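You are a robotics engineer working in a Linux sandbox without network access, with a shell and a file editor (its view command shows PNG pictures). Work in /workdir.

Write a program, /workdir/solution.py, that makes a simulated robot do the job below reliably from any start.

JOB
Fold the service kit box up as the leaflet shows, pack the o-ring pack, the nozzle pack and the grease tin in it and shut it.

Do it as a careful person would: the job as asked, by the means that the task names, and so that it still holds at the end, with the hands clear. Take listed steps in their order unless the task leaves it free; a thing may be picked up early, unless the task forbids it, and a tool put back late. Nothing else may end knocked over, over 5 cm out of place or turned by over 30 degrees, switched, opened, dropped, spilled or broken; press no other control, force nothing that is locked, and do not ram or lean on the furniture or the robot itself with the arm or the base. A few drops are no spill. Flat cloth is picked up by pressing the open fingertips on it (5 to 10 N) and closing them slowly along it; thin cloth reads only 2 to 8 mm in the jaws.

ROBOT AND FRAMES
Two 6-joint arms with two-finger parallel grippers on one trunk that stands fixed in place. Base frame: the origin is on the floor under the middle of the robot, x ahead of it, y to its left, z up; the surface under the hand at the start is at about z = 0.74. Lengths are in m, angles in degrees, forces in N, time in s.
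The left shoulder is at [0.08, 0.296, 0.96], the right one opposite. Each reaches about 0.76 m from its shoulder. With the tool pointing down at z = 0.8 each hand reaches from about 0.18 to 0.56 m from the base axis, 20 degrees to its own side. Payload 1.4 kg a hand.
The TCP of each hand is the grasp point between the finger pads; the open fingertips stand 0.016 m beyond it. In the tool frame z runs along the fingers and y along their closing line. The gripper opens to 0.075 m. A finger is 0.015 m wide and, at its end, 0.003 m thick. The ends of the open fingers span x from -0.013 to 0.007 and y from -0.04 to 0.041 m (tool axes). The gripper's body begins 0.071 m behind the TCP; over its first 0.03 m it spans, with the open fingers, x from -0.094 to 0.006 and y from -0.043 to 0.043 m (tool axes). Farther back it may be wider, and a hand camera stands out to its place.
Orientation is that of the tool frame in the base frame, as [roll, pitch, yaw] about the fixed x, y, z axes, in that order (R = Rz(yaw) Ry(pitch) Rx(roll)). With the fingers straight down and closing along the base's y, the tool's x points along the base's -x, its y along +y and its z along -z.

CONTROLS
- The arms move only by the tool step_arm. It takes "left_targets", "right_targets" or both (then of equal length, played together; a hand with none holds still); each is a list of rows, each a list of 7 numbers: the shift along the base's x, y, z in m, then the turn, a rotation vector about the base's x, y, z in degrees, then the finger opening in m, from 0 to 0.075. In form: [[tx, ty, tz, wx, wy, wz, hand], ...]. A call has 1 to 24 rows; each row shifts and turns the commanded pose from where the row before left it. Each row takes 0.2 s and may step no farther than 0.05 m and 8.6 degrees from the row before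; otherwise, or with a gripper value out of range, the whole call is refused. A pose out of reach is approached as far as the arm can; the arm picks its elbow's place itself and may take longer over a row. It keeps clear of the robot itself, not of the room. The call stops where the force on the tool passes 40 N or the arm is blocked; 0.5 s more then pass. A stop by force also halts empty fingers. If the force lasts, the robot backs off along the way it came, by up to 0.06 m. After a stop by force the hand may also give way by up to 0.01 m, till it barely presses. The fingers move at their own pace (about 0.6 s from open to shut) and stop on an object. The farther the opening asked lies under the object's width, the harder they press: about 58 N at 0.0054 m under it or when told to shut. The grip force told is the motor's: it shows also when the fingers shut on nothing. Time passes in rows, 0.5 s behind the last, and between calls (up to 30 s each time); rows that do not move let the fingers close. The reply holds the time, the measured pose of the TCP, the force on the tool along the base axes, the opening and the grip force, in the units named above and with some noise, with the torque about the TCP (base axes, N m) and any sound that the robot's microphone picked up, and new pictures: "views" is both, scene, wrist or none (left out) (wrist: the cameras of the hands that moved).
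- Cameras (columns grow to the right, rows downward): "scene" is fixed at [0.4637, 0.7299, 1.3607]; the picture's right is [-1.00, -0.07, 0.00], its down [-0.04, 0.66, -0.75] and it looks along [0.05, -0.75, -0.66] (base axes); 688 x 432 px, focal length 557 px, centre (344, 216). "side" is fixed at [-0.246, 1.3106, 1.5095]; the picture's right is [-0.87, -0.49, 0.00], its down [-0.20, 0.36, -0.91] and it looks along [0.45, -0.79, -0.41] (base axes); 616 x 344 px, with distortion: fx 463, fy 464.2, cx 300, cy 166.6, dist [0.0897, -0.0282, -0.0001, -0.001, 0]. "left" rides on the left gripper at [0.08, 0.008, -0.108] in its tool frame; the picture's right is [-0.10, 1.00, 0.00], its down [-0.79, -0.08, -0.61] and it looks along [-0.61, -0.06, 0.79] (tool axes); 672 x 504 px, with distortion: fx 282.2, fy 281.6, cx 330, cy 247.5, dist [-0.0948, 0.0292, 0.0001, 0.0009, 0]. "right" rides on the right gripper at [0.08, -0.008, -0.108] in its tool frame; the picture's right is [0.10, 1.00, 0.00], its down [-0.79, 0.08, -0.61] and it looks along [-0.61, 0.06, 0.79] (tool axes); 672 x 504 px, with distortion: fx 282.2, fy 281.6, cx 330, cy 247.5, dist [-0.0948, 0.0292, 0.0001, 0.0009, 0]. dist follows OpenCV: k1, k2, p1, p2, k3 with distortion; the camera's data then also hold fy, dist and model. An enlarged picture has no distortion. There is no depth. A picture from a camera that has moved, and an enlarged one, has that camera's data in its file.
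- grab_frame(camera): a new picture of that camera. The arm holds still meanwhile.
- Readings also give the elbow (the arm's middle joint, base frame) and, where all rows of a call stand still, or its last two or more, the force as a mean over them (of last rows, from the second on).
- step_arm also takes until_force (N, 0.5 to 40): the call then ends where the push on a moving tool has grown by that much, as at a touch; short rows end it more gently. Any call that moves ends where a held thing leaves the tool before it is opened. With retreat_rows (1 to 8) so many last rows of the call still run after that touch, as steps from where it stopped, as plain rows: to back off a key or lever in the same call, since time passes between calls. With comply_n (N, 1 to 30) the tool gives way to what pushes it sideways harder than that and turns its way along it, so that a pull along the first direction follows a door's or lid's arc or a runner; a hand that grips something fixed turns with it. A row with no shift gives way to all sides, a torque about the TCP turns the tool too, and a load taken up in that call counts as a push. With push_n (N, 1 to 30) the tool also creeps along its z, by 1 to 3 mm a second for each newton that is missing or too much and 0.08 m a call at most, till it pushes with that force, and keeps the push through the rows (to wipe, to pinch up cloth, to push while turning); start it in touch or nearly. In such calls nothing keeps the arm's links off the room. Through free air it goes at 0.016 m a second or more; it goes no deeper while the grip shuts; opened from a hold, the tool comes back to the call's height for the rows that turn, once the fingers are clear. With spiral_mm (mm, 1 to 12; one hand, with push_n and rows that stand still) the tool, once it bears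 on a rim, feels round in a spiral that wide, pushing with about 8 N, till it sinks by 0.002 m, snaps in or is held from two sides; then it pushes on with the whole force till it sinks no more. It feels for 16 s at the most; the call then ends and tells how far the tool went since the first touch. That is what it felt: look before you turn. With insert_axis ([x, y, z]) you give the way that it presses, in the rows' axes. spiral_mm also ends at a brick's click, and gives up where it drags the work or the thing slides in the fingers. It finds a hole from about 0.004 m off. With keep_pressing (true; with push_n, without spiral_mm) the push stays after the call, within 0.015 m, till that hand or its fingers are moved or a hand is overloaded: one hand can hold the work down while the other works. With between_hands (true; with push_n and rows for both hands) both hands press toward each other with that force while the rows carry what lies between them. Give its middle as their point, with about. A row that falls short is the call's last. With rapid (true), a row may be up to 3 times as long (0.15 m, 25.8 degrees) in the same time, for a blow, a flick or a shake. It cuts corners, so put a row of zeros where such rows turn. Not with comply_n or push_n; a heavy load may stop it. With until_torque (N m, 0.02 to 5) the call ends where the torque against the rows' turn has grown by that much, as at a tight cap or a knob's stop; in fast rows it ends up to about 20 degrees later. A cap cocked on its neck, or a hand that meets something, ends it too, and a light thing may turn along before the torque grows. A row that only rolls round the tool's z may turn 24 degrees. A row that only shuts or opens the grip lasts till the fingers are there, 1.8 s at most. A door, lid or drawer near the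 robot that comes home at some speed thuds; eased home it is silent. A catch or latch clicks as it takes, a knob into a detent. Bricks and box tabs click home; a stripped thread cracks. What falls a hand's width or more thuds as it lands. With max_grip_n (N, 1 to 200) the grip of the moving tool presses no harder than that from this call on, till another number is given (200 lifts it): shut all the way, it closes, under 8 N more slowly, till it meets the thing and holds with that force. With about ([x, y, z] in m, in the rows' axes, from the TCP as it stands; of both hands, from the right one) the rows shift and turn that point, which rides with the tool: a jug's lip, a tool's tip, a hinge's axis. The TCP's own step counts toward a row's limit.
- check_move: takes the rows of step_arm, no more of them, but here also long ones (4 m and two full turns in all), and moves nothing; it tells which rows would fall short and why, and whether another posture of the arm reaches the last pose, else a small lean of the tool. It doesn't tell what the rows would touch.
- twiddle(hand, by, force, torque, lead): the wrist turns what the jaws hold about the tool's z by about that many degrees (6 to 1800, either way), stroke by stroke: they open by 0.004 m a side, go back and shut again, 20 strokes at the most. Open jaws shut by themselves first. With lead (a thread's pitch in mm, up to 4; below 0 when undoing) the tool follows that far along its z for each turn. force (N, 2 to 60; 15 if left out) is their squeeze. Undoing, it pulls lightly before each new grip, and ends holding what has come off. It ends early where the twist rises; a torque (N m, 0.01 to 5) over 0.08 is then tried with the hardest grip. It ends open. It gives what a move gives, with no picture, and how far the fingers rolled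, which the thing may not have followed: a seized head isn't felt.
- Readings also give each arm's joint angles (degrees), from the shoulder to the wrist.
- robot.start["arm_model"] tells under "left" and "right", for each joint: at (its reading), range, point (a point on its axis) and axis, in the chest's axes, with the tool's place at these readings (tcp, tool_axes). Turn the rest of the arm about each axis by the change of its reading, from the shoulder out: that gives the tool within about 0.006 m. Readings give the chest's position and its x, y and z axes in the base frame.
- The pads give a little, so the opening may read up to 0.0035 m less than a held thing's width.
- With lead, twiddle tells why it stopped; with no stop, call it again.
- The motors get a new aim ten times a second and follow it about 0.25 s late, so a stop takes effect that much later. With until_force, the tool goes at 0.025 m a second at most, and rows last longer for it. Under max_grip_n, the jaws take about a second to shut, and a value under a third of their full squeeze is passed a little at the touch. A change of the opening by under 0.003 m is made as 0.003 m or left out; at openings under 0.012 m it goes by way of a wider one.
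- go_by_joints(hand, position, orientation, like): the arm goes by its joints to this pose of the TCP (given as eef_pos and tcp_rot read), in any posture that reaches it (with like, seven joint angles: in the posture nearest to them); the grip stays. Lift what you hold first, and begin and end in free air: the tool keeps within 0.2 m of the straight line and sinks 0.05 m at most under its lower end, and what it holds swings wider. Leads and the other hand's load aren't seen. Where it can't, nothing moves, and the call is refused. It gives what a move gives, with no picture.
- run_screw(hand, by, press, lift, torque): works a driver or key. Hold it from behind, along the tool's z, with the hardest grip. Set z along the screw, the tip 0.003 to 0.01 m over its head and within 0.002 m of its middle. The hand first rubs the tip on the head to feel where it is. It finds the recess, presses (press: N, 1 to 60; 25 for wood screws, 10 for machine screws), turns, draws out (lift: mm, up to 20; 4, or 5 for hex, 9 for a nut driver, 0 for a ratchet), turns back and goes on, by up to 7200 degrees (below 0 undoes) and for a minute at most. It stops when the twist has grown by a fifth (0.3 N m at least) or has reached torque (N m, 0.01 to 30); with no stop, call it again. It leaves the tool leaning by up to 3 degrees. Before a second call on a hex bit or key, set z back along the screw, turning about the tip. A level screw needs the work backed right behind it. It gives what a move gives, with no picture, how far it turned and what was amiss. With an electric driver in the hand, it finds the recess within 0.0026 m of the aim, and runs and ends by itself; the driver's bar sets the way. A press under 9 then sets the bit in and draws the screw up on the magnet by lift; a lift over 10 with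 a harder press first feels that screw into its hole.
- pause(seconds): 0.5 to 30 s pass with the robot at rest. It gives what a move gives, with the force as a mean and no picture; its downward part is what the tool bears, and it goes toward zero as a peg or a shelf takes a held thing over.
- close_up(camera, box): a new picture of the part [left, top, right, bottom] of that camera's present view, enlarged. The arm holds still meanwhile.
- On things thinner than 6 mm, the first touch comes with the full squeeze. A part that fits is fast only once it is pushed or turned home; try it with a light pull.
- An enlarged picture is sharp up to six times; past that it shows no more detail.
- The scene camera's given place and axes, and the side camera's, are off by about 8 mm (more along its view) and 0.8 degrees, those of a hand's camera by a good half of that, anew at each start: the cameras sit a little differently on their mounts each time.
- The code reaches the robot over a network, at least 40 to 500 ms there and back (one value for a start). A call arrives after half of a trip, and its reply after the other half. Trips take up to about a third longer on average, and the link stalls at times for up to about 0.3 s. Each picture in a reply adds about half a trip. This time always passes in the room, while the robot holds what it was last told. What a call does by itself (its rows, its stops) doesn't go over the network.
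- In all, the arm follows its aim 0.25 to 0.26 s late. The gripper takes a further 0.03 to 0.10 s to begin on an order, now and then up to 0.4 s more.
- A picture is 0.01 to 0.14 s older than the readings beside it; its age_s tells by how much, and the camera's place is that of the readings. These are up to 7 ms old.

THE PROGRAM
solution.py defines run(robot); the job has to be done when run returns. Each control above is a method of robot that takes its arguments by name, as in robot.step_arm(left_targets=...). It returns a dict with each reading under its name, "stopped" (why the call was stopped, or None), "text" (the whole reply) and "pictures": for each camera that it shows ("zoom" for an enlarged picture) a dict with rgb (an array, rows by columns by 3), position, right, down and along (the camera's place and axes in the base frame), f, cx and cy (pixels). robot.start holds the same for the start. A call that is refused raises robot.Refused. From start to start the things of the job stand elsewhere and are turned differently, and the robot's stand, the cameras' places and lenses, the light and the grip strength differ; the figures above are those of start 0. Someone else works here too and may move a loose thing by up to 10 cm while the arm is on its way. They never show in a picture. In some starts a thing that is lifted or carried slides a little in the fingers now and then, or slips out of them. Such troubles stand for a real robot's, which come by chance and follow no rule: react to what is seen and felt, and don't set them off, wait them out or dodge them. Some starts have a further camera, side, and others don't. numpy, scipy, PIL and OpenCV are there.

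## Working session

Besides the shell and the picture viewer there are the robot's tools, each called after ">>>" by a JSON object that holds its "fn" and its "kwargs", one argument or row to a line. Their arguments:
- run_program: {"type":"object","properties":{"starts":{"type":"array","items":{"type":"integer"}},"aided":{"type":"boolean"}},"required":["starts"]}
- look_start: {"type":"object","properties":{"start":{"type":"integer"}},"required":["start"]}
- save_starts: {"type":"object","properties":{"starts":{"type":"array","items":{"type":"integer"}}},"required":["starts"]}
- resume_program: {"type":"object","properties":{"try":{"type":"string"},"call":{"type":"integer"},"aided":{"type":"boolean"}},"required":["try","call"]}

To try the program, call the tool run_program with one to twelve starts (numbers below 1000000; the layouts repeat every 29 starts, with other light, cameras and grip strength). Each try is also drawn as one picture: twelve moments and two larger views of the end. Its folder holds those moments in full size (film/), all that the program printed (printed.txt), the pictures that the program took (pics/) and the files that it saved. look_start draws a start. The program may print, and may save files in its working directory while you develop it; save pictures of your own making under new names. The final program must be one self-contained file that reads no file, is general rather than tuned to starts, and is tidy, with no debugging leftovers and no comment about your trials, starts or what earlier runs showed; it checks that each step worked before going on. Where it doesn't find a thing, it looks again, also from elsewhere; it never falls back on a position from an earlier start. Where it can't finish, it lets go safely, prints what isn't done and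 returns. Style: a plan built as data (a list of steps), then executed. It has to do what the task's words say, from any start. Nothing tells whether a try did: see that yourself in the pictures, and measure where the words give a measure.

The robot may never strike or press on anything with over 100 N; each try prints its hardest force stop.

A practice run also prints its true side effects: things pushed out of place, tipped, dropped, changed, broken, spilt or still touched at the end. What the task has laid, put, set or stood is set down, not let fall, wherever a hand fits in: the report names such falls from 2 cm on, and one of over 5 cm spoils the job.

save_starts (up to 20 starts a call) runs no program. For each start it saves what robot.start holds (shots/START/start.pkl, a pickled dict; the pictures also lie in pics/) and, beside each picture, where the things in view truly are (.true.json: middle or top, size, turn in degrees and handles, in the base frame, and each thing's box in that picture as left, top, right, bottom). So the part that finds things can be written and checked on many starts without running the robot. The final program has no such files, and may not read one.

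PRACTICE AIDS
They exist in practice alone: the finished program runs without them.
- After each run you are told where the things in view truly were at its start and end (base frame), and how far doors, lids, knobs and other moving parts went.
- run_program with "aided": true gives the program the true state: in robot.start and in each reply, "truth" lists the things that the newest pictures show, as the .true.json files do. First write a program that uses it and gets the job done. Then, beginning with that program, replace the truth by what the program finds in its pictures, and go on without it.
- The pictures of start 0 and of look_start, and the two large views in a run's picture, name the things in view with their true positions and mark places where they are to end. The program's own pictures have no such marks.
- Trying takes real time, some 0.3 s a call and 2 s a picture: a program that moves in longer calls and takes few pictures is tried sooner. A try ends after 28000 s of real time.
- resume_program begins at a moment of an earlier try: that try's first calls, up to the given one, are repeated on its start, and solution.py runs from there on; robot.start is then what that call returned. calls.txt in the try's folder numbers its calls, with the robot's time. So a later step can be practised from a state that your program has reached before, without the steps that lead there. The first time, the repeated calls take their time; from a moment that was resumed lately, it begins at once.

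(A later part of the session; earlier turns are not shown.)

```bash
cd /workdir; cat src/vision.py src/body.py src/track.py
```

```text
# ---------------------------------------------------------------- seeing the card

class View:
    """A picture with its camera."""

    def __init__(self, picture, T=None):
        self.rgb = picture["rgb"]
        self.f = np.array([picture["f"], picture.get("fy", picture["f"])])
        self.c = np.array([picture["cx"], picture["cy"]])
        self.dist = np.array(picture.get("dist", np.zeros(5)), float)
        axes = np.array([picture["right"], picture["down"], picture["along"]]).T
        self.told = pose(Rotation.from_matrix(axes).as_matrix(), picture["position"])
        self.T = self.told if T is None else T
        self.size = np.array(self.rgb.shape[1::-1])
        self.white = cv2.GaussianBlur(self.rgb.min(2).astype(np.float32) / 255, (0, 0), .6)
        self.hidden = np.zeros(self.rgb.shape[:2], np.uint8)

    def project(self, points, T=None):
        """Pixels of points; those behind the camera land far outside the picture."""
        p = apply(inv(self.T if T is None else T), points)
        x = p[..., :2] / np.maximum(p[..., 2:], 1e-3)
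        r2 = np.minimum((x ** 2).sum(-1, keepdims=True), 3)
        k1, k2, p1, p2, _ = self.dist
        skew = 2 * x[..., :1] * x[..., 1:] * [p1, p2] + (r2 + 2 * x ** 2) * [p2, p1]
        return (x * (1 + k1 * r2 + k2 * r2 ** 2) + skew) * self.f + self.c - .5

    def rays(self, pixels):
        K = np.array([[self.f[0], 0, self.c[0] - .5], [0, self.f[1], self.c[1] - .5], [0, 0, 1]])
        x = cv2.undistortPointsIter(np.asarray(pixels, float).reshape(-1, 1, 2), K, self.dist, None, None,
                                    (cv2.TERM_CRITERIA_COUNT, 20, 0))[:, 0]
        return np.c_[x, np.ones(len(x))] @ self.T[:3, :3].T

    def on_level(self, pixels, z):
        d = self.rays(pixels)
        return self.T[:3, 3] + d * ((z - self.T[2, 3]) / np.minimum(d[:, 2:], -1e-3))

    def sample(self, image, pixels):
        p = np.asarray(pixels, np.float32)
        return map_coordinates(image, [p[..., 1], p[..., 0]], order=1, mode="nearest")

    def shows(self, pixels, margin=2):
        inside = ((pixels >= margin) & (pixels < self.size - 1 - margin)).all(-1)
        u = np.clip(np.round(pixels), 0, self.size - 1).astype(int)
        return inside & (self.hidden[u[..., 1], u[..., 0]] == 0)


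# ---------------------------------------------------------------- the shape of the arms

def block(x, y, z):
    return np.array(np.meshgrid(x, y, z)).reshape(3, -1).T / 1000


def ball(centre, radius):
    d = np.array([v for v in block(*[(-1, 0, 1)] * 3) if v.any()])
    return centre + radius * d / np.linalg.norm(d, axis=1, keepdims=True)


FINGER_SECTIONS = [(16, -4.3, 2.2), (0, -15, 4.5), (-15, -29, 8), (-31, -48, 15), (-50, -80, 22)]


def hand_parts(opening):
    """Convex pieces of a hand in its tool frame, each as its corners."""
    parts = [block((-94, 7), (-50, 50), (-71, -101)), block((-75, -13), (-31, 31), (-101, -190)),
             block((-14, 90), (-16, 16), (-112, -128)), block((76, 108), (-24, 24), (-108, -138))]
    for s in (1, -1):
        y = s * opening * 500
        sections = [block((x, 7), (y, y + s * thick), z) for z, x, thick in FINGER_SECTIONS]
        parts += [np.vstack(pair) for pair in zip(sections, sections[1:])]
        parts.append(block((-94, 8), (y - s * 3, y + s * 23), (-50, -71)))
    return parts


def arm_parts(arm):
    """Convex pieces of a whole arm in the base frame."""
    _, P, A = arm.chain.frames(arm.q + arm.offsets)
    P = apply(arm.base, P)
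    links = [(P[1], .05, P[2], .055), (P[2], .055, P[3], .045), (P[3], .048, P[4], .042), (P[4], .042, P[5], .036)]
    return [apply(arm.T, part) for part in hand_parts(arm.opening)] + [
        np.vstack([ball(a, r), ball(b, t)]) for a, r, b, t in links]


def silhouette(view, parts, margin):
    """Mask of the pixels that convex pieces cover."""
    mask = np.zeros(view.rgb.shape[:2], np.uint8)
    for part in parts:
        a, b = np.triu_indices(len(part), 1)
        if apply(inv(view.T), part)[:, 2].min() < .05:
            part = np.vstack([part[a] + t * (part[b] - part[a]) for t in np.linspace(0, 1, 9)])
        p = apply(inv(view.T), part)
        ahead = (p[:, 2] > .01) & (np.hypot(p[:, 0], p[:, 1]) < 2.5 * p[:, 2])
        if ahead.sum() > 2:
            cv2.fillConvexPoly(mask, cv2.convexHull(view.project(part[ahead]).round().astype(np.int32)), 1)
    return cv2.dilate(mask, np.ones((2 * margin + 1,) * 2, np.uint8))


# ---------------------------------------------------------------- fitting the card to pictures

def card_edges(spacing=3.):
    """Points along the cut edges: panel, place on the flat blank, direction, outward normal."""
    outlines = [(name, PANELS[name][3]) for name in HINGES] + [("floor", SLOT), ("floor", mirrored(SLOT))]
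    found = []
    for name, outline in outlines:
        creases = [other for other in HINGES if other == name or PANELS[other][0] == name]
        for a, b in zip(np.array(outline, float), np.roll(outline, -1, 0)):
            length = np.linalg.norm(b - a)
            along = (b - a) / length
            on_crease = any(abs(along @ PANELS[c][2]) > .99 and
                            abs((a - PANELS[c][1]) @ [along[1], -along[0]]) < 1.6 for c in creases)
            if length > 5 and not on_crease:
                for s in np.linspace(1.5, length - 1.5, int(length / spacing) + 1):
                    found.append((list(PANELS).index(name), *(a + s * along) / 1000, *along, -along[1], along[0]))
    found = np.array(found)
    flat = [np.c_[found[:, k:k + 2], np.zeros(len(found))] for k in (1, 3, 5)]
    return found[:, 0].astype(int), *flat


def carried_by(name):
    return [] if name == "floor" else [name] + carried_by(PANELS[name][0])


def half_planes(outline):
    hull = cv2.convexHull(np.float32(outline) / 1000, clockwise=False)[:, 0].astype(float)
    d = np.roll(hull, -1, 0) - hull
    normals = np.c_[d[:, 1], -d[:, 0]] / np.linalg.norm(d, axis=1, keepdims=True)
    return normals, (normals * hull).sum(1)


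EDGE_PANEL, EDGE_POINT, EDGE_ALONG, EDGE_OUT = card_edges()
CARRIED = np.array([[hinge in carried_by(name) for hinge in HINGES] for name in PANELS])
HULLS = [half_planes(PANELS[name][3]) for name in PANELS]


def covered(frames, eye, points, own):
    """Which points lie behind a panel other than their own."""
    hidden = np.zeros(len(points), bool)
    for k, (F, (normals, bounds)) in enumerate(zip(frames, HULLS)):
        e, p = apply(inv(F), eye), apply(inv(F), points)
        for level in (0, CARD):
            if abs(e[2] - level) > 1e-4:
                t = (level - e[2]) / np.where(np.abs(p[:, 2] - e[2]) < 1e-9, 1e-9, p[:, 2] - e[2])
                hit = e[:2] + t[:, None] * (p[:, :2] - e[:2])
                before = (t > 0) & ((1 - t) * np.linalg.norm(p - e, axis=1) > .002)
                hidden |= before & (own != k) & (hit @ normals.T < bounds + .0003).all(1)
    return hidden


def visible_edges(view, box):
    """Edge points of the faces that the camera sees: index, place, pixel, outward normal there."""
    frames = np.array([F for F in map(box.frames().get, PANELS)])
    eye = view.T[:3, 3]
    upper = np.array([apply(inv(F), eye)[2] > CARD / 2 for F in frames])[EDGE_PANEL]
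    R = frames[EDGE_PANEL, :3, :3]
    turn = lambda v: np.einsum("nij,nj->ni", R, v)
    P = turn(EDGE_POINT + np.outer(upper, [0, 0, CARD])) + frames[EDGE_PANEL, :3, 3]
    u = view.project(P)
    t = view.project(P + 1e-4 * turn(EDGE_ALONG)) - u
    n = np.c_[-t[:, 1], t[:, 0]] / (np.linalg.norm(t, axis=1, keepdims=True) + 1e-12)
    out = ((view.project(P + 1e-4 * turn(EDGE_OUT)) - u) * n).sum(1)
    n *= np.sign(out)[:, None]
    depth = (P - eye) @ view.T[:3, 2]
    slant = np.abs(out) * 1e4 * depth / view.f[0]
    k = np.flatnonzero(view.shows(u) & (depth > .03) & (slant > .12))
    k = k[~covered(frames, eye, P[k], EDGE_PANEL[k])]
    return k, P[k], u[k], n[k]


def find_edges(view, u, n, radius):
    """Where white card ends along each normal: offset in pixels and strength."""
    s = np.arange(-radius - 1, radius + 1.01, .5)
    line = u[:, None] + n[:, None] * s[None, :, None]
    white = view.sample(view.white, line)
    fall = (white[:, :-2] - white[:, 2:]) / (white[:, :-2] + .25) * view.shows(line[:, 1:-1], 0)
    s = s[1:-1]
    j = np.clip((np.minimum(fall, .2 + .2 * fall) * np.exp(-(s / radius) ** 2)).argmax(1), 1, len(s) - 2)
    rows = np.arange(len(j))
    drop = white[:, :-2] - white[:, 2:]
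    for _ in range(2):
        j = np.clip(j + np.sign(drop[rows, j + 1] - drop[rows, j - 1]).astype(int) *
                    (np.maximum(drop[rows, j + 1], drop[rows, j - 1]) > drop[rows, j]), 1, len(s) - 2)
    a, b, c = drop[rows, j - 1], drop[rows, j], drop[rows, j + 1]
    return s[j] + .25 * np.clip((a - c) / np.minimum(a - 2 * b + c, -1e-6), -2, 2), fall[rows, j]


def twisted(T, d, centre):
    R = rotvec(d[3:])
    return pose(R, centre + d[:3] - R @ centre) @ T


def fit_card(views, box, place, bends, cameras, radii):
    """Fit the card, and the cameras, to the edges in the views.

    place, bends and cameras are the spreads of the box's pose, of its creases and of each
    camera's pose; radii are the search widths of the rounds, in metres.
    """
    centre = box.T[:3, 3].copy()
    spread = np.r_[place, np.radians([bends.get(name, 0) for name in HINGES]), np.ravel(cameras)] + 1e-7
    x = np.zeros(len(spread))
    first, starts = box, [view.T for view in views]
    for radius in radii:
        found = []
        for view in views:
            k, P, u, n = visible_edges(view, box)
            reach = float(np.clip(radius * view.f[0] / np.linalg.norm(centre - view.T[:3, 3]), 1.5, 45))
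            offset, strength = find_edges(view, u, n, reach)
            local = np.einsum("nij,nj->ni", np.array([inv(F) for F in map(box.frames().get, PANELS)])[EDGE_PANEL[k]],
                              np.c_[P, np.ones(len(P))])
            good = strength > .06
            found.append((EDGE_PANEL[k][good], local[good], (u + n * offset[:, None])[good], n[good], reach))
        for _ in range(3):
            frames = box.frames()
            stack = np.array([frames[name] for name in PANELS])
            pivots = np.array([apply(frames[name], hinge_line(name)[0]) for name in HINGES])
            axes = np.array([frames[name][:3, :3] @ hinge_line(name)[1] for name in HINGES])
            H, g = np.diag(spread ** -2.), x / spread ** 2
            for i, (view, (panel, local, target, n, reach)) in enumerate(zip(views, found)):
                P = np.einsum("nij,nj->ni", stack[panel], local)[:, :3]
                u = view.project(P)
                r = ((u - target) * n).sum(1)
                G = np.stack([((view.project(P + e) - u) * n).sum(1) / 1e-5 for e in np.eye(3) * 1e-5], 1)
                J = np.zeros((len(P), len(x)))
                J[:, :6] = np.c_[G, np.cross(P - centre, G)]
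                J[:, 6:20] = np.einsum("nhi,ni->nh", np.cross(axes, P[:, None] - pivots), G) * CARRIED[panel]
                J[:, 20 + 6 * i:26 + 6 * i] = -J[:, :6]
                scale = max(.5, reach / 4)
                w = 1 / (1 + (r / scale) ** 2) ** 2 / (2.5 * scale) ** 2
                H += J.T @ (J * w[:, None])
                g += J.T @ (w * r)
            x -= np.linalg.solve(H, g)
            box = Box(twisted(first.T, x[:6], centre),
                      {name: first.angles[name] + np.degrees(x[6 + j]) for j, name in enumerate(HINGES)})
            for i, view in enumerate(views):
                view.T = twisted(starts[i], x[20 + 6 * i:26 + 6 * i], centre)
    box.spread = np.sqrt(np.diag(np.linalg.inv(H)))
    return box


def agreement(view, box):
    """Panel of each edge point in sight, and whether the picture has an edge there."""
    k, _, u, n = visible_edges(view, box)
    offset, strength = find_edges(view, u, n, 2)
    return EDGE_PANEL[k], (strength > .06) & (np.abs(offset) < 1)


# ---------------------------------------------------------------- calibration

TIP_MARK = np.array([.0065, .0012, .012])


def tip_marks(opening):
    return np.array([TIP_MARK * [1, s, 1] + [0, s * opening / 2, 0] for s in (1, -1)])


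def fingertips_in(view, mount, opening):
    """Pixels of the two fingertips in an enlarged picture of the hand's own camera."""
    red = cv2.GaussianBlur(view.rgb[..., 0].astype(np.float32), (0, 0), 1)
    rows, columns = np.indices(red.shape)
    found = []
    for mark in tip_marks(opening):
        u = view.project(mark, mount)
        mm = view.f[0] * .001 / np.linalg.norm(mark - mount[:3, 3])
        near = np.hypot(columns - u[0], rows - u[1]) < 18 * mm
        dark = np.percentile(red[near], 4)
        light = np.percentile(red[near & (red > dark + 40)], 25) if (red[near] > dark + 40).any() else dark
        count, labels, stats, _ = cv2.connectedComponentsWithStats((near & (red < (dark + light) / 2)).astype(np.uint8))
        if count < 2:
            return None
        y, x = np.nonzero(labels == 1 + stats[1:, cv2.CC_STAT_AREA].argmax())
        end = y < y.min() + 2.5 * mm
        if np.ptp(x[end]) > 7 * mm or np.hypot(x[end].mean() - u[0], y.min() - u[1]) > 15 * mm:
            return None
        found.append([x[end].mean(), y[end].mean()])
    return np.array(found)


def calibrate(arms, looks, tips, box):
    """Fit each arm's joint offsets, base and camera mount to its views of the blank.

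    looks: per hand, (joints, sides, camera pose in the box frame); tips: per hand,
    (view, opening, pixels). Gives the blank's pose and the misfit of each look.
    """
    spread = np.r_[np.radians([1.5] * 6), [.006] * 3, np.radians([.8] * 3), [.004] * 3, np.radians([.4] * 3),
                   [.001] * 3, np.radians([.2] * 3)]
    shoulder = {hand: arm.chain.points[1] for hand, arm in arms.items()}

    def misfits(x):
        T = twisted(box.T, np.array([x[0], x[1], 0, 0, 0, x[2]]), box.T[:3, 3])
        seen, pixels = [], []
        for (hand, arm), p in zip(arms.items(), x[3:].reshape(len(arms), -1) * spread):
            arm.offsets = p[:6]
            arm.base = twisted(np.eye(4), p[6:12], shoulder[hand])
            arm.mount = arm.told_mount @ shifted(np.eye(4), p[12:18])
            arm.flange = shifted(np.eye(4), p[18:])
            for q, side, camera in looks[hand]:
                seen.append(difference(arm.true_pose(q, side), T @ camera @ inv(arm.mount)) / np.repeat([.0005, .002], 3))
            for view, opening, found in tips[hand]:
                pixels.append((view.project(tip_marks(opening), arm.mount) - found).ravel() / (view.f[0] * .001))
        return T, np.array(seen), np.ravel(pixels)

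    def residuals(x):
        _, seen, pixels = misfits(x)
        return np.r_[(seen / (1 + (seen / 3) ** 2) ** .25).ravel(), pixels, x[3:], x[:3] / [.05, .05, .2]]

    x = least_squares(residuals, np.zeros(3 + len(arms) * len(spread)), x_scale="jac", max_nfev=12).x
    T, seen, _ = misfits(x)
    return Box(T), np.linalg.norm(seen[:, :3], axis=1) * .0005
```

```bash
cd /workdir; cat exp/dev.py; cat tmp/lib.py; cat tmp/t3.py
```

```text
import pickle
np.set_printoptions(precision=1,suppress=True,linewidth=200)
TRUTH={'front wall':'front wall','wall top':'wall top','inner wall':'inner wall','back wall':'back wall','lid':'lid'}
def truth_angles(reply):
    out={}
    for t in reply.get('truth',[]):
        if 'now' in t and t['name'].startswith('service kit box '):
            n=t['name'][16:].replace('lid wing','wing')
            out[n if n in HINGES else 'tuck' if ('flap' in n or 'tuck' in n) else n]=t['now']
    return out
def truth_box(truth):
    T={t['name']:t for t in truth}; A=[];B=[]
    ref={'':(0,0),' left front ear':(-94.3,109),' right front ear':(-94.3,-109),' left side':(0,109.2),' right side':(0,-109.2),' inner wall':(-143.1,0),' front wall':(-91.9,0),' wall top':(-117.7,0),' back wall':(91.9,0),' left back ear':(91.1,109),' right back ear':(91.1,-109),' lid':(178.3,0),' left lid wing':(181.1,98.8),' right lid wing':(181.1,-98.8)}
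    for k,p in ref.items():
        if 'service kit box'+k in T: A.append(complex(*p)/1000); B.append(complex(*T['service kit box'+k]['centre'][:2]))
    A,B=np.array(A),np.array(B); r=((B-B.mean())*np.conj(A-A.mean())).sum(); r/=abs(r); c=B.mean()-r*A.mean()
    return pose(rz(np.degrees(np.angle(r))),[c.real,c.imag,.74])
def overlay(view,box,name=None):
    im=np.ascontiguousarray(view.rgb[...,::-1]); k,P,u,n=visible_edges(view,box); ok=agreement(view,box)[1]
    im[view.hidden>0]=im[view.hidden>0]//2+np.uint8([60,0,0])
    for p,o in zip(u,ok): cv2.circle(im,(int(p[0]*16),int(p[1]*16)),16,(0,200,0) if o else (0,0,255),-1,cv2.LINE_AA,4)
    if name: cv2.imwrite(name,im)
    return im

import os
def tool(z,y):
    z=unit(z); x=unit(np.cross(y,z)); return np.c_[x,np.cross(z,x),z]
def at_tip(R,p,local=TIP): return pose(R,np.asarray(p)-R@local)
PARK={h:pose(DOWN,[.27,.33*s,.95]) for h,s in zip(HANDS,(1,-1))}
class Count:
    def __init__(s,robot,n=0): s.robot=robot; s.n=n; s.start=robot.start; s.Refused=robot.Refused
    def __getattr__(s,k):
        f=getattr(s.robot,k)
        def g(**kw):
            s.n+=1; r=f(**kw)
            extra=[l for l in r['text'].split('\n') if not l.startswith(('time','left_','right_','chest','left joints','right joints')) and 'times; it has' not in l and l.strip() and l!='taken' and not l.startswith('stops so far')]
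            if extra or r['stopped']: print('  call',s.n,extra)
            return r
        return g
def save(name,rig,*more):
    import sys,types
    m=types.ModuleType(__name__); m.__dict__.update(globals()); sys.modules[__name__]=m
    r=rig.robot; rig.robot=None; rep=rig.reply; rig.reply=None
    pickle.dump((r.n,rig,more),open(f'ck_{name}.pkl','wb')); rig.robot=r; rig.reply=rep; print('checkpoint',name,'call',r.n)
class U(pickle.Unpickler):
    def find_class(s,m,n): return globals()[n] if n in globals() and not m.startswith(('numpy','scipy','builtins')) else super().find_class(m,n)
def load(path,robot):
    n,rig,more=U(open('/workdir/runs/'+path,'rb')).load(); rig.robot=Count(robot,n); rig.reply=robot.start
    return (rig,)+more
def dev_calibrate(robot):
    rig=Rig(Count(robot)); box=Box(truth_box(robot.start['truth'])); rig.move({h:[PARK[h]] for h in HANDS},.15)
    looks={h:[] for h in HANDS}; tips={h:[] for h in HANDS}
    for h,s in zip(HANDS,(1,-1)):
        a=rig.arms[h]
        for p,yaw,tx,ty in (((0,110,70),0,-35,-5),((0,60,90),0,25,-5),((40,30,130),0,0,0),((-25,0,45),0,0,0),((0,60,70),-80,0,-10),((-90,30,60),0,0,-30),((-60,90,80),30,-10,0)):
            T=at_tip(box.T[:3,:3]@rx(s*tx)@ry(ty)@rz(s*yaw)@DOWN,box.at(p[0],s*p[1],p[2]))
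            try: rig.move({h:[T]},.15)
            except Unreachable as e: print(e); continue
            v=View(rig.robot.grab_frame(camera=h)['pictures'][h])
            fit_card([v],box,np.zeros(6),{},[[.015]*3+[.07]*3],[.03,.02,.012,.006,.003,.0015,.001])
            ok=agreement(v,box)[1]
            if ok.mean()>.6: looks[h].append((a.q,a.side,inv(box.T)@v.T))
            if p[2]==45:
                z=View(rig.robot.close_up(camera=h,box=[210,150,450,330])['pictures']['zoom']); f=fingertips_in(z,a.mount,a.opening)
                if f is not None: tips[h].append((z,a.opening,f))
        rig.move({h:[PARK[h]]},.15)
    box,m=calibrate(rig.arms,looks,tips,box); print('calib',[len(t) for t in tips.values()],m*1000,difference(box.T,truth_box(robot.start['truth']))*1000)
    return rig,box
def zoom(rig,cam,p,half,view=None):
    v=view or rig.fixed[cam]; u=v.project(p); w=half*v.f[0]/np.linalg.norm(p-v.T[:3,3]); h=w*v.size[1]/v.size[0]
    u=np.clip(u,[w,h],v.size-[w,h])
    return rig.robot.close_up(camera=cam,box=[int(u[0]-w),int(u[1]-h),int(u[0]+w),int(u[1]+h)])
def status(rig,box,tag,r=None):
    out=tag
    for h in HANDS:
        a=rig.arms[h]; p=apply(inv(box.T),apply(a.T,TIP))*1000
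        if p[2]<150: out+=f' {h[0]}{p} o{a.opening*1000:.1f} F{box.T[:3,:3].T@a.force}'
    if r is not None and 'truth' in r:
        ang={k:v for k,v in truth_angles(r).items() if abs(v)>.9}; b=[t for t in r['truth'] if t['name']=='service kit box']
        out+=f' {ang}'+(f" box{apply(inv(box.T),b[0]['centre'])*1000} yaw{b[0]['yaw']} tilt{b[0].get('tilt')}" if b else '')
    print(out)
def handzoom(rig,h,p,half=.04):
    v=View(rig.robot.start['pictures'][h]) if False else None
    a=rig.arms[h]; v=View(dict(rgb=np.zeros((504,672,3),np.uint8),f=282.2,cx=330,cy=247.5,position=[0,0,0],right=[1,0,0],down=[0,1,0],along=[0,0,1]),a.camera)
    return zoom(rig,h,p,half,v)
def cosd(a): return np.cos(np.radians(a))
def sind(a): return np.sin(np.radians(a))
def load_of(arm):
    qa=arm.chain.ik(arm.aim,arm.q)[0]; J=arm.chain.jacobian(arm.q)[1]
    tau=(qa-arm.q-arm.lead(arm.q,arm.side))*arm.STIFFNESS; w=1/(arm.FRICTION*arm.STIFFNESS)
    return np.linalg.lstsq(J[:3].T*w[:,None],tau*w,rcond=None)[0]
def st(rig,box,tag,h,F=TIP,cam=None):
    a=rig.arms[h]; r=rig.robot.grab_frame(camera=cam) if cam else None
    Tb=inv(box.T)@a.T; out=f'{tag} {apply(Tb,F)*1000} z{Tb[:3,2]*100} F{box.T[:3,:3].T@load_of(a)} o{a.opening*1000:.1f}'
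    if r:
        out+=' '+' '.join(f'{k}={v}' for k,v in truth_angles(r).items() if abs(v)>.9)
        b=[t for t in r['truth'] if t['name']=='service kit box']
        if b: out+=f" box{apply(inv(box.T),b[0]['centre'])*1000} {b[0]['yaw']} t{b[0].get('tilt')}"
    print(out); return r
def tbox(rig,box,cam='scene',off=None):
    r=rig.robot.grab_frame(camera=cam); t={x['name']:x for x in r['truth']}
    b=t['service kit box']; ax=[t[k]['axis'] for k in t if k.endswith(('front wall',)) and 'axis' in t[k]]
    yaw=np.degrees(np.arctan2(-ax[0][0],ax[0][1])) if ax else b['yaw']+90
    T=pose(rz(yaw),[b['centre'][0]-.0049,b['centre'][1],.74])
    return Box(T,box.angles|truth_angles(r))

def torque_of(arm):
    qa=arm.chain.ik(arm.aim,arm.q)[0]; J=arm.chain.jacobian(arm.q)[1]
    tau=(qa-arm.q-arm.lead(arm.q,arm.side))*arm.STIFFNESS
    return np.linalg.solve(J.T,tau)
def angs(rig,cam='scene'): return {k:v for k,v in truth_angles(rig.robot.grab_frame(camera=cam)).items() if abs(v)>.9}
import sys,os,glob,json
_src=''.join(open('/workdir/'+f).read() for f in ['src/kin.py','src/card.py','src/vision.py','src/motion.py','src/body.py','src/track.py']+[f for f in ['src/find.py','src/work.py','src/task.py'] if os.path.exists('/workdir/'+f)]+['exp/dev.py'])
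open('/workdir/tmp/_all.py','w').write(_src)
sys.path.insert(0,'/workdir/tmp')
from _all import *
from lib import *
log,BT,mount=pickle.load(open('../runs/019_start2/log.pkl','rb'))
class Fake: start=None
rig,box=load('010_start2/ck_cal.pkl',Fake)
L=rig.arms['left']
v=View(log[0][1]); fit_card([v],box,np.zeros(6),{},[[.015]*3+[.02]*3],[.03,.02,.012,.006,.003,.002]); corr=v.T@inv(v.told)
ims=[[],[]]
for k,(tag,p,q,T,op) in enumerate(log[1:]):
    L.q=q; L.opening=op; w=View(p); w.T=corr@w.told if k%2==0 else L.camera
    parts=arm_parts(L)
    if k%2: parts=parts[:2]+parts[4:14]
    m=silhouette(w,parts,0); im=w.rgb[...,::-1].copy(); im=np.uint8(255*(im/255)**.6)
    cv2.drawContours(im,cv2.findContours(m,cv2.RETR_LIST,cv2.CHAIN_APPROX_NONE)[0],-1,(0,255,0),1)
    ims[k%2].append(cv2.resize(im,(430,int(430*im.shape[0]/im.shape[1])),interpolation=cv2.INTER_AREA))
cv2.imwrite('a.png',np.vstack([np.hstack(i) for i in ims]))
```

```bash
cd /workdir/tmp; sed -i 's/class Fake: start=None/class Fake: start=None; Refused=None/' t3.py; cp a.png leaflet.png; python3 t3.py; cat ../shots/2/pics/*scene.true.json | head -c 5000
```

```text
{"time_s": 0.0, "things": [{"name": "service kit box", "centre": [0.372, -0.001, 0.741], "size": [0.173, 0.138, 0.003], "yaw": -94.0, "tilt": 0, "foot_top_z": [0.74, 0.743], "box": [323, 221, 422, 303]}, {"name": "o-ring pack", "centre": [0.488, 0.232, 0.749], "size": [0.075, 0.045, 0.018], "yaw": -163.0, "tilt": 0, "foot_top_z": [0.74, 0.758], "box": [247, 349, 313, 397]}, {"name": "service kit box inside", "top": [0.374, -0.001, 0.743], "size": [0.146, 0.101], "yaw": -94.0}, {"name": "nozzle pack", "centre": [0.469, -0.18, 0.749], "size": [0.085, 0.036, 0.019], "yaw": 25.0, "tilt": 0, "foot_top_z": [0.74, 0.759], "box": [299, 174, 350, 202]}, {"name":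 "grease tin", "centre": [0.334, -0.26, 0.749], "size": [0.047, 0.047, 0.018], "yaw": -130.0, "tilt": 0, "foot_top_z": [0.74, 0.758]}, {"name": "service kit box right front ear", "centre": [0.27, -0.103, 0.741], "handles": [[0.248, -0.097, 0.741]], "moves": "turns", "axis": [0.07, 1.0, 0.0], "pivot": [0.299, -0.106, 0.741], "now": -0.0, "shut_open": [90.0, 0.0], "box": [420, 213, 456, 231]}, {"name": "service kit box left front ear", "centre": [0.286, 0.115, 0.741], "handles": [[0.264, 0.107, 0.741]], "moves": "turns", "axis": [0.07, 1.0, 0.0], "pivot": [0.315, 0.113, 0.741], "now": -0.0, "shut_open": [90.0, 0.0], "box": [415, 303, 458, 328]}, {"name": "service kit box right side", "centre": [0.364, -0.11, 0.741], "moves": "turns", "axis": [-1.0, 0.07, 0.0], "pivot": [0.366, -0.087, 0.741], "now": 0.0, "shut_open": [90.0, 0.0], "box": [342, 206, 422, 228]}, {"name": "service kit box left side", "centre": [0.38, 0.108, 0.741], "moves": "turns", "axis": [1.0, -0.07, 0.0], "pivot": [0.379, 0.085, 0.741], "now": 0.0, "shut_open": [90.0, 0.0], "box": [320, 293, 416, 326]}, {"name": "service kit box front wall", "centre": [0.281, 0.006, 0.741], "moves": "turns", "axis": [0.07, 1.0, 0.0], "pivot": [0.303, 0.004, 0.741], "now": -0.0, "shut_open": [90.0, 0.0], "box": [418, 228, 451, 307]}, {"name": "service kit box wall top", "centre": [0.255, 0.008, 0.741], "moves": "turns", "axis": [0.07, 1.0, 0.0], "pivot": [0.259, 0.007, 0.741], "now": -0.0, "shut_open": [90.0, 0.0], "box": [449, 232, 455, 305]}, {"name": "service kit box inner wall", "centre": [0.23, 0.01, 0.741], "handles": [[0.216, 0.011, 0.741]], "moves": "turns", "axis": [0.07, 1.0, 0.0], "pivot": [0.252, 0.008, 0.741], "now": 0.0, "shut_open": [90.0, 0.0], "box": [454, 232, 487, 307]}, {"name": "service kit box left back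 ear", "centre": [0.471, 0.101, 0.741], "handles": [[0.49, 0.09, 0.741]], "moves": "turns", "axis": [-0.07, -1.0, 0.0], "pivot": [0.446, 0.103, 0.741], "now": 0.0, "shut_open": [90.0, 0.0], "box": [285, 291, 325, 315]}, {"name": "service kit box right back ear", "centre": [0.455, -0.116, 0.741], "handles": [[0.475, -0.114, 0.741]], "moves": "turns", "axis": [-0.07, -1.0, 0.0], "pivot": [0.43, -0.115, 0.741], "now": 0.0, "shut_open": [90.0, 0.0], "box": [312, 205, 345, 221]}, {"name": "service kit box back wall", "centre": [0.464, -0.008, 0.741], "moves": "turns", "axis": [-0.07, -1.0, 0.0], "pivot": [0.441, -0.006, 0.741], "now": -0.0, "shut_open": [90.0, 0.0], "box": [292, 219, 340, 294]}, {"name": "service kit box left lid wing", "centre": [0.56, 0.084, 0.741], "handles": [[0.571, 0.095, 0.741]], "moves": "turns", "axis": [1.0, -0.07, 0.0], "pivot": [0.556, 0.067, 0.741], "now": 0.0, "shut_open": [90.0, 0.0], "box": [214, 280, 289, 303]}]}
```

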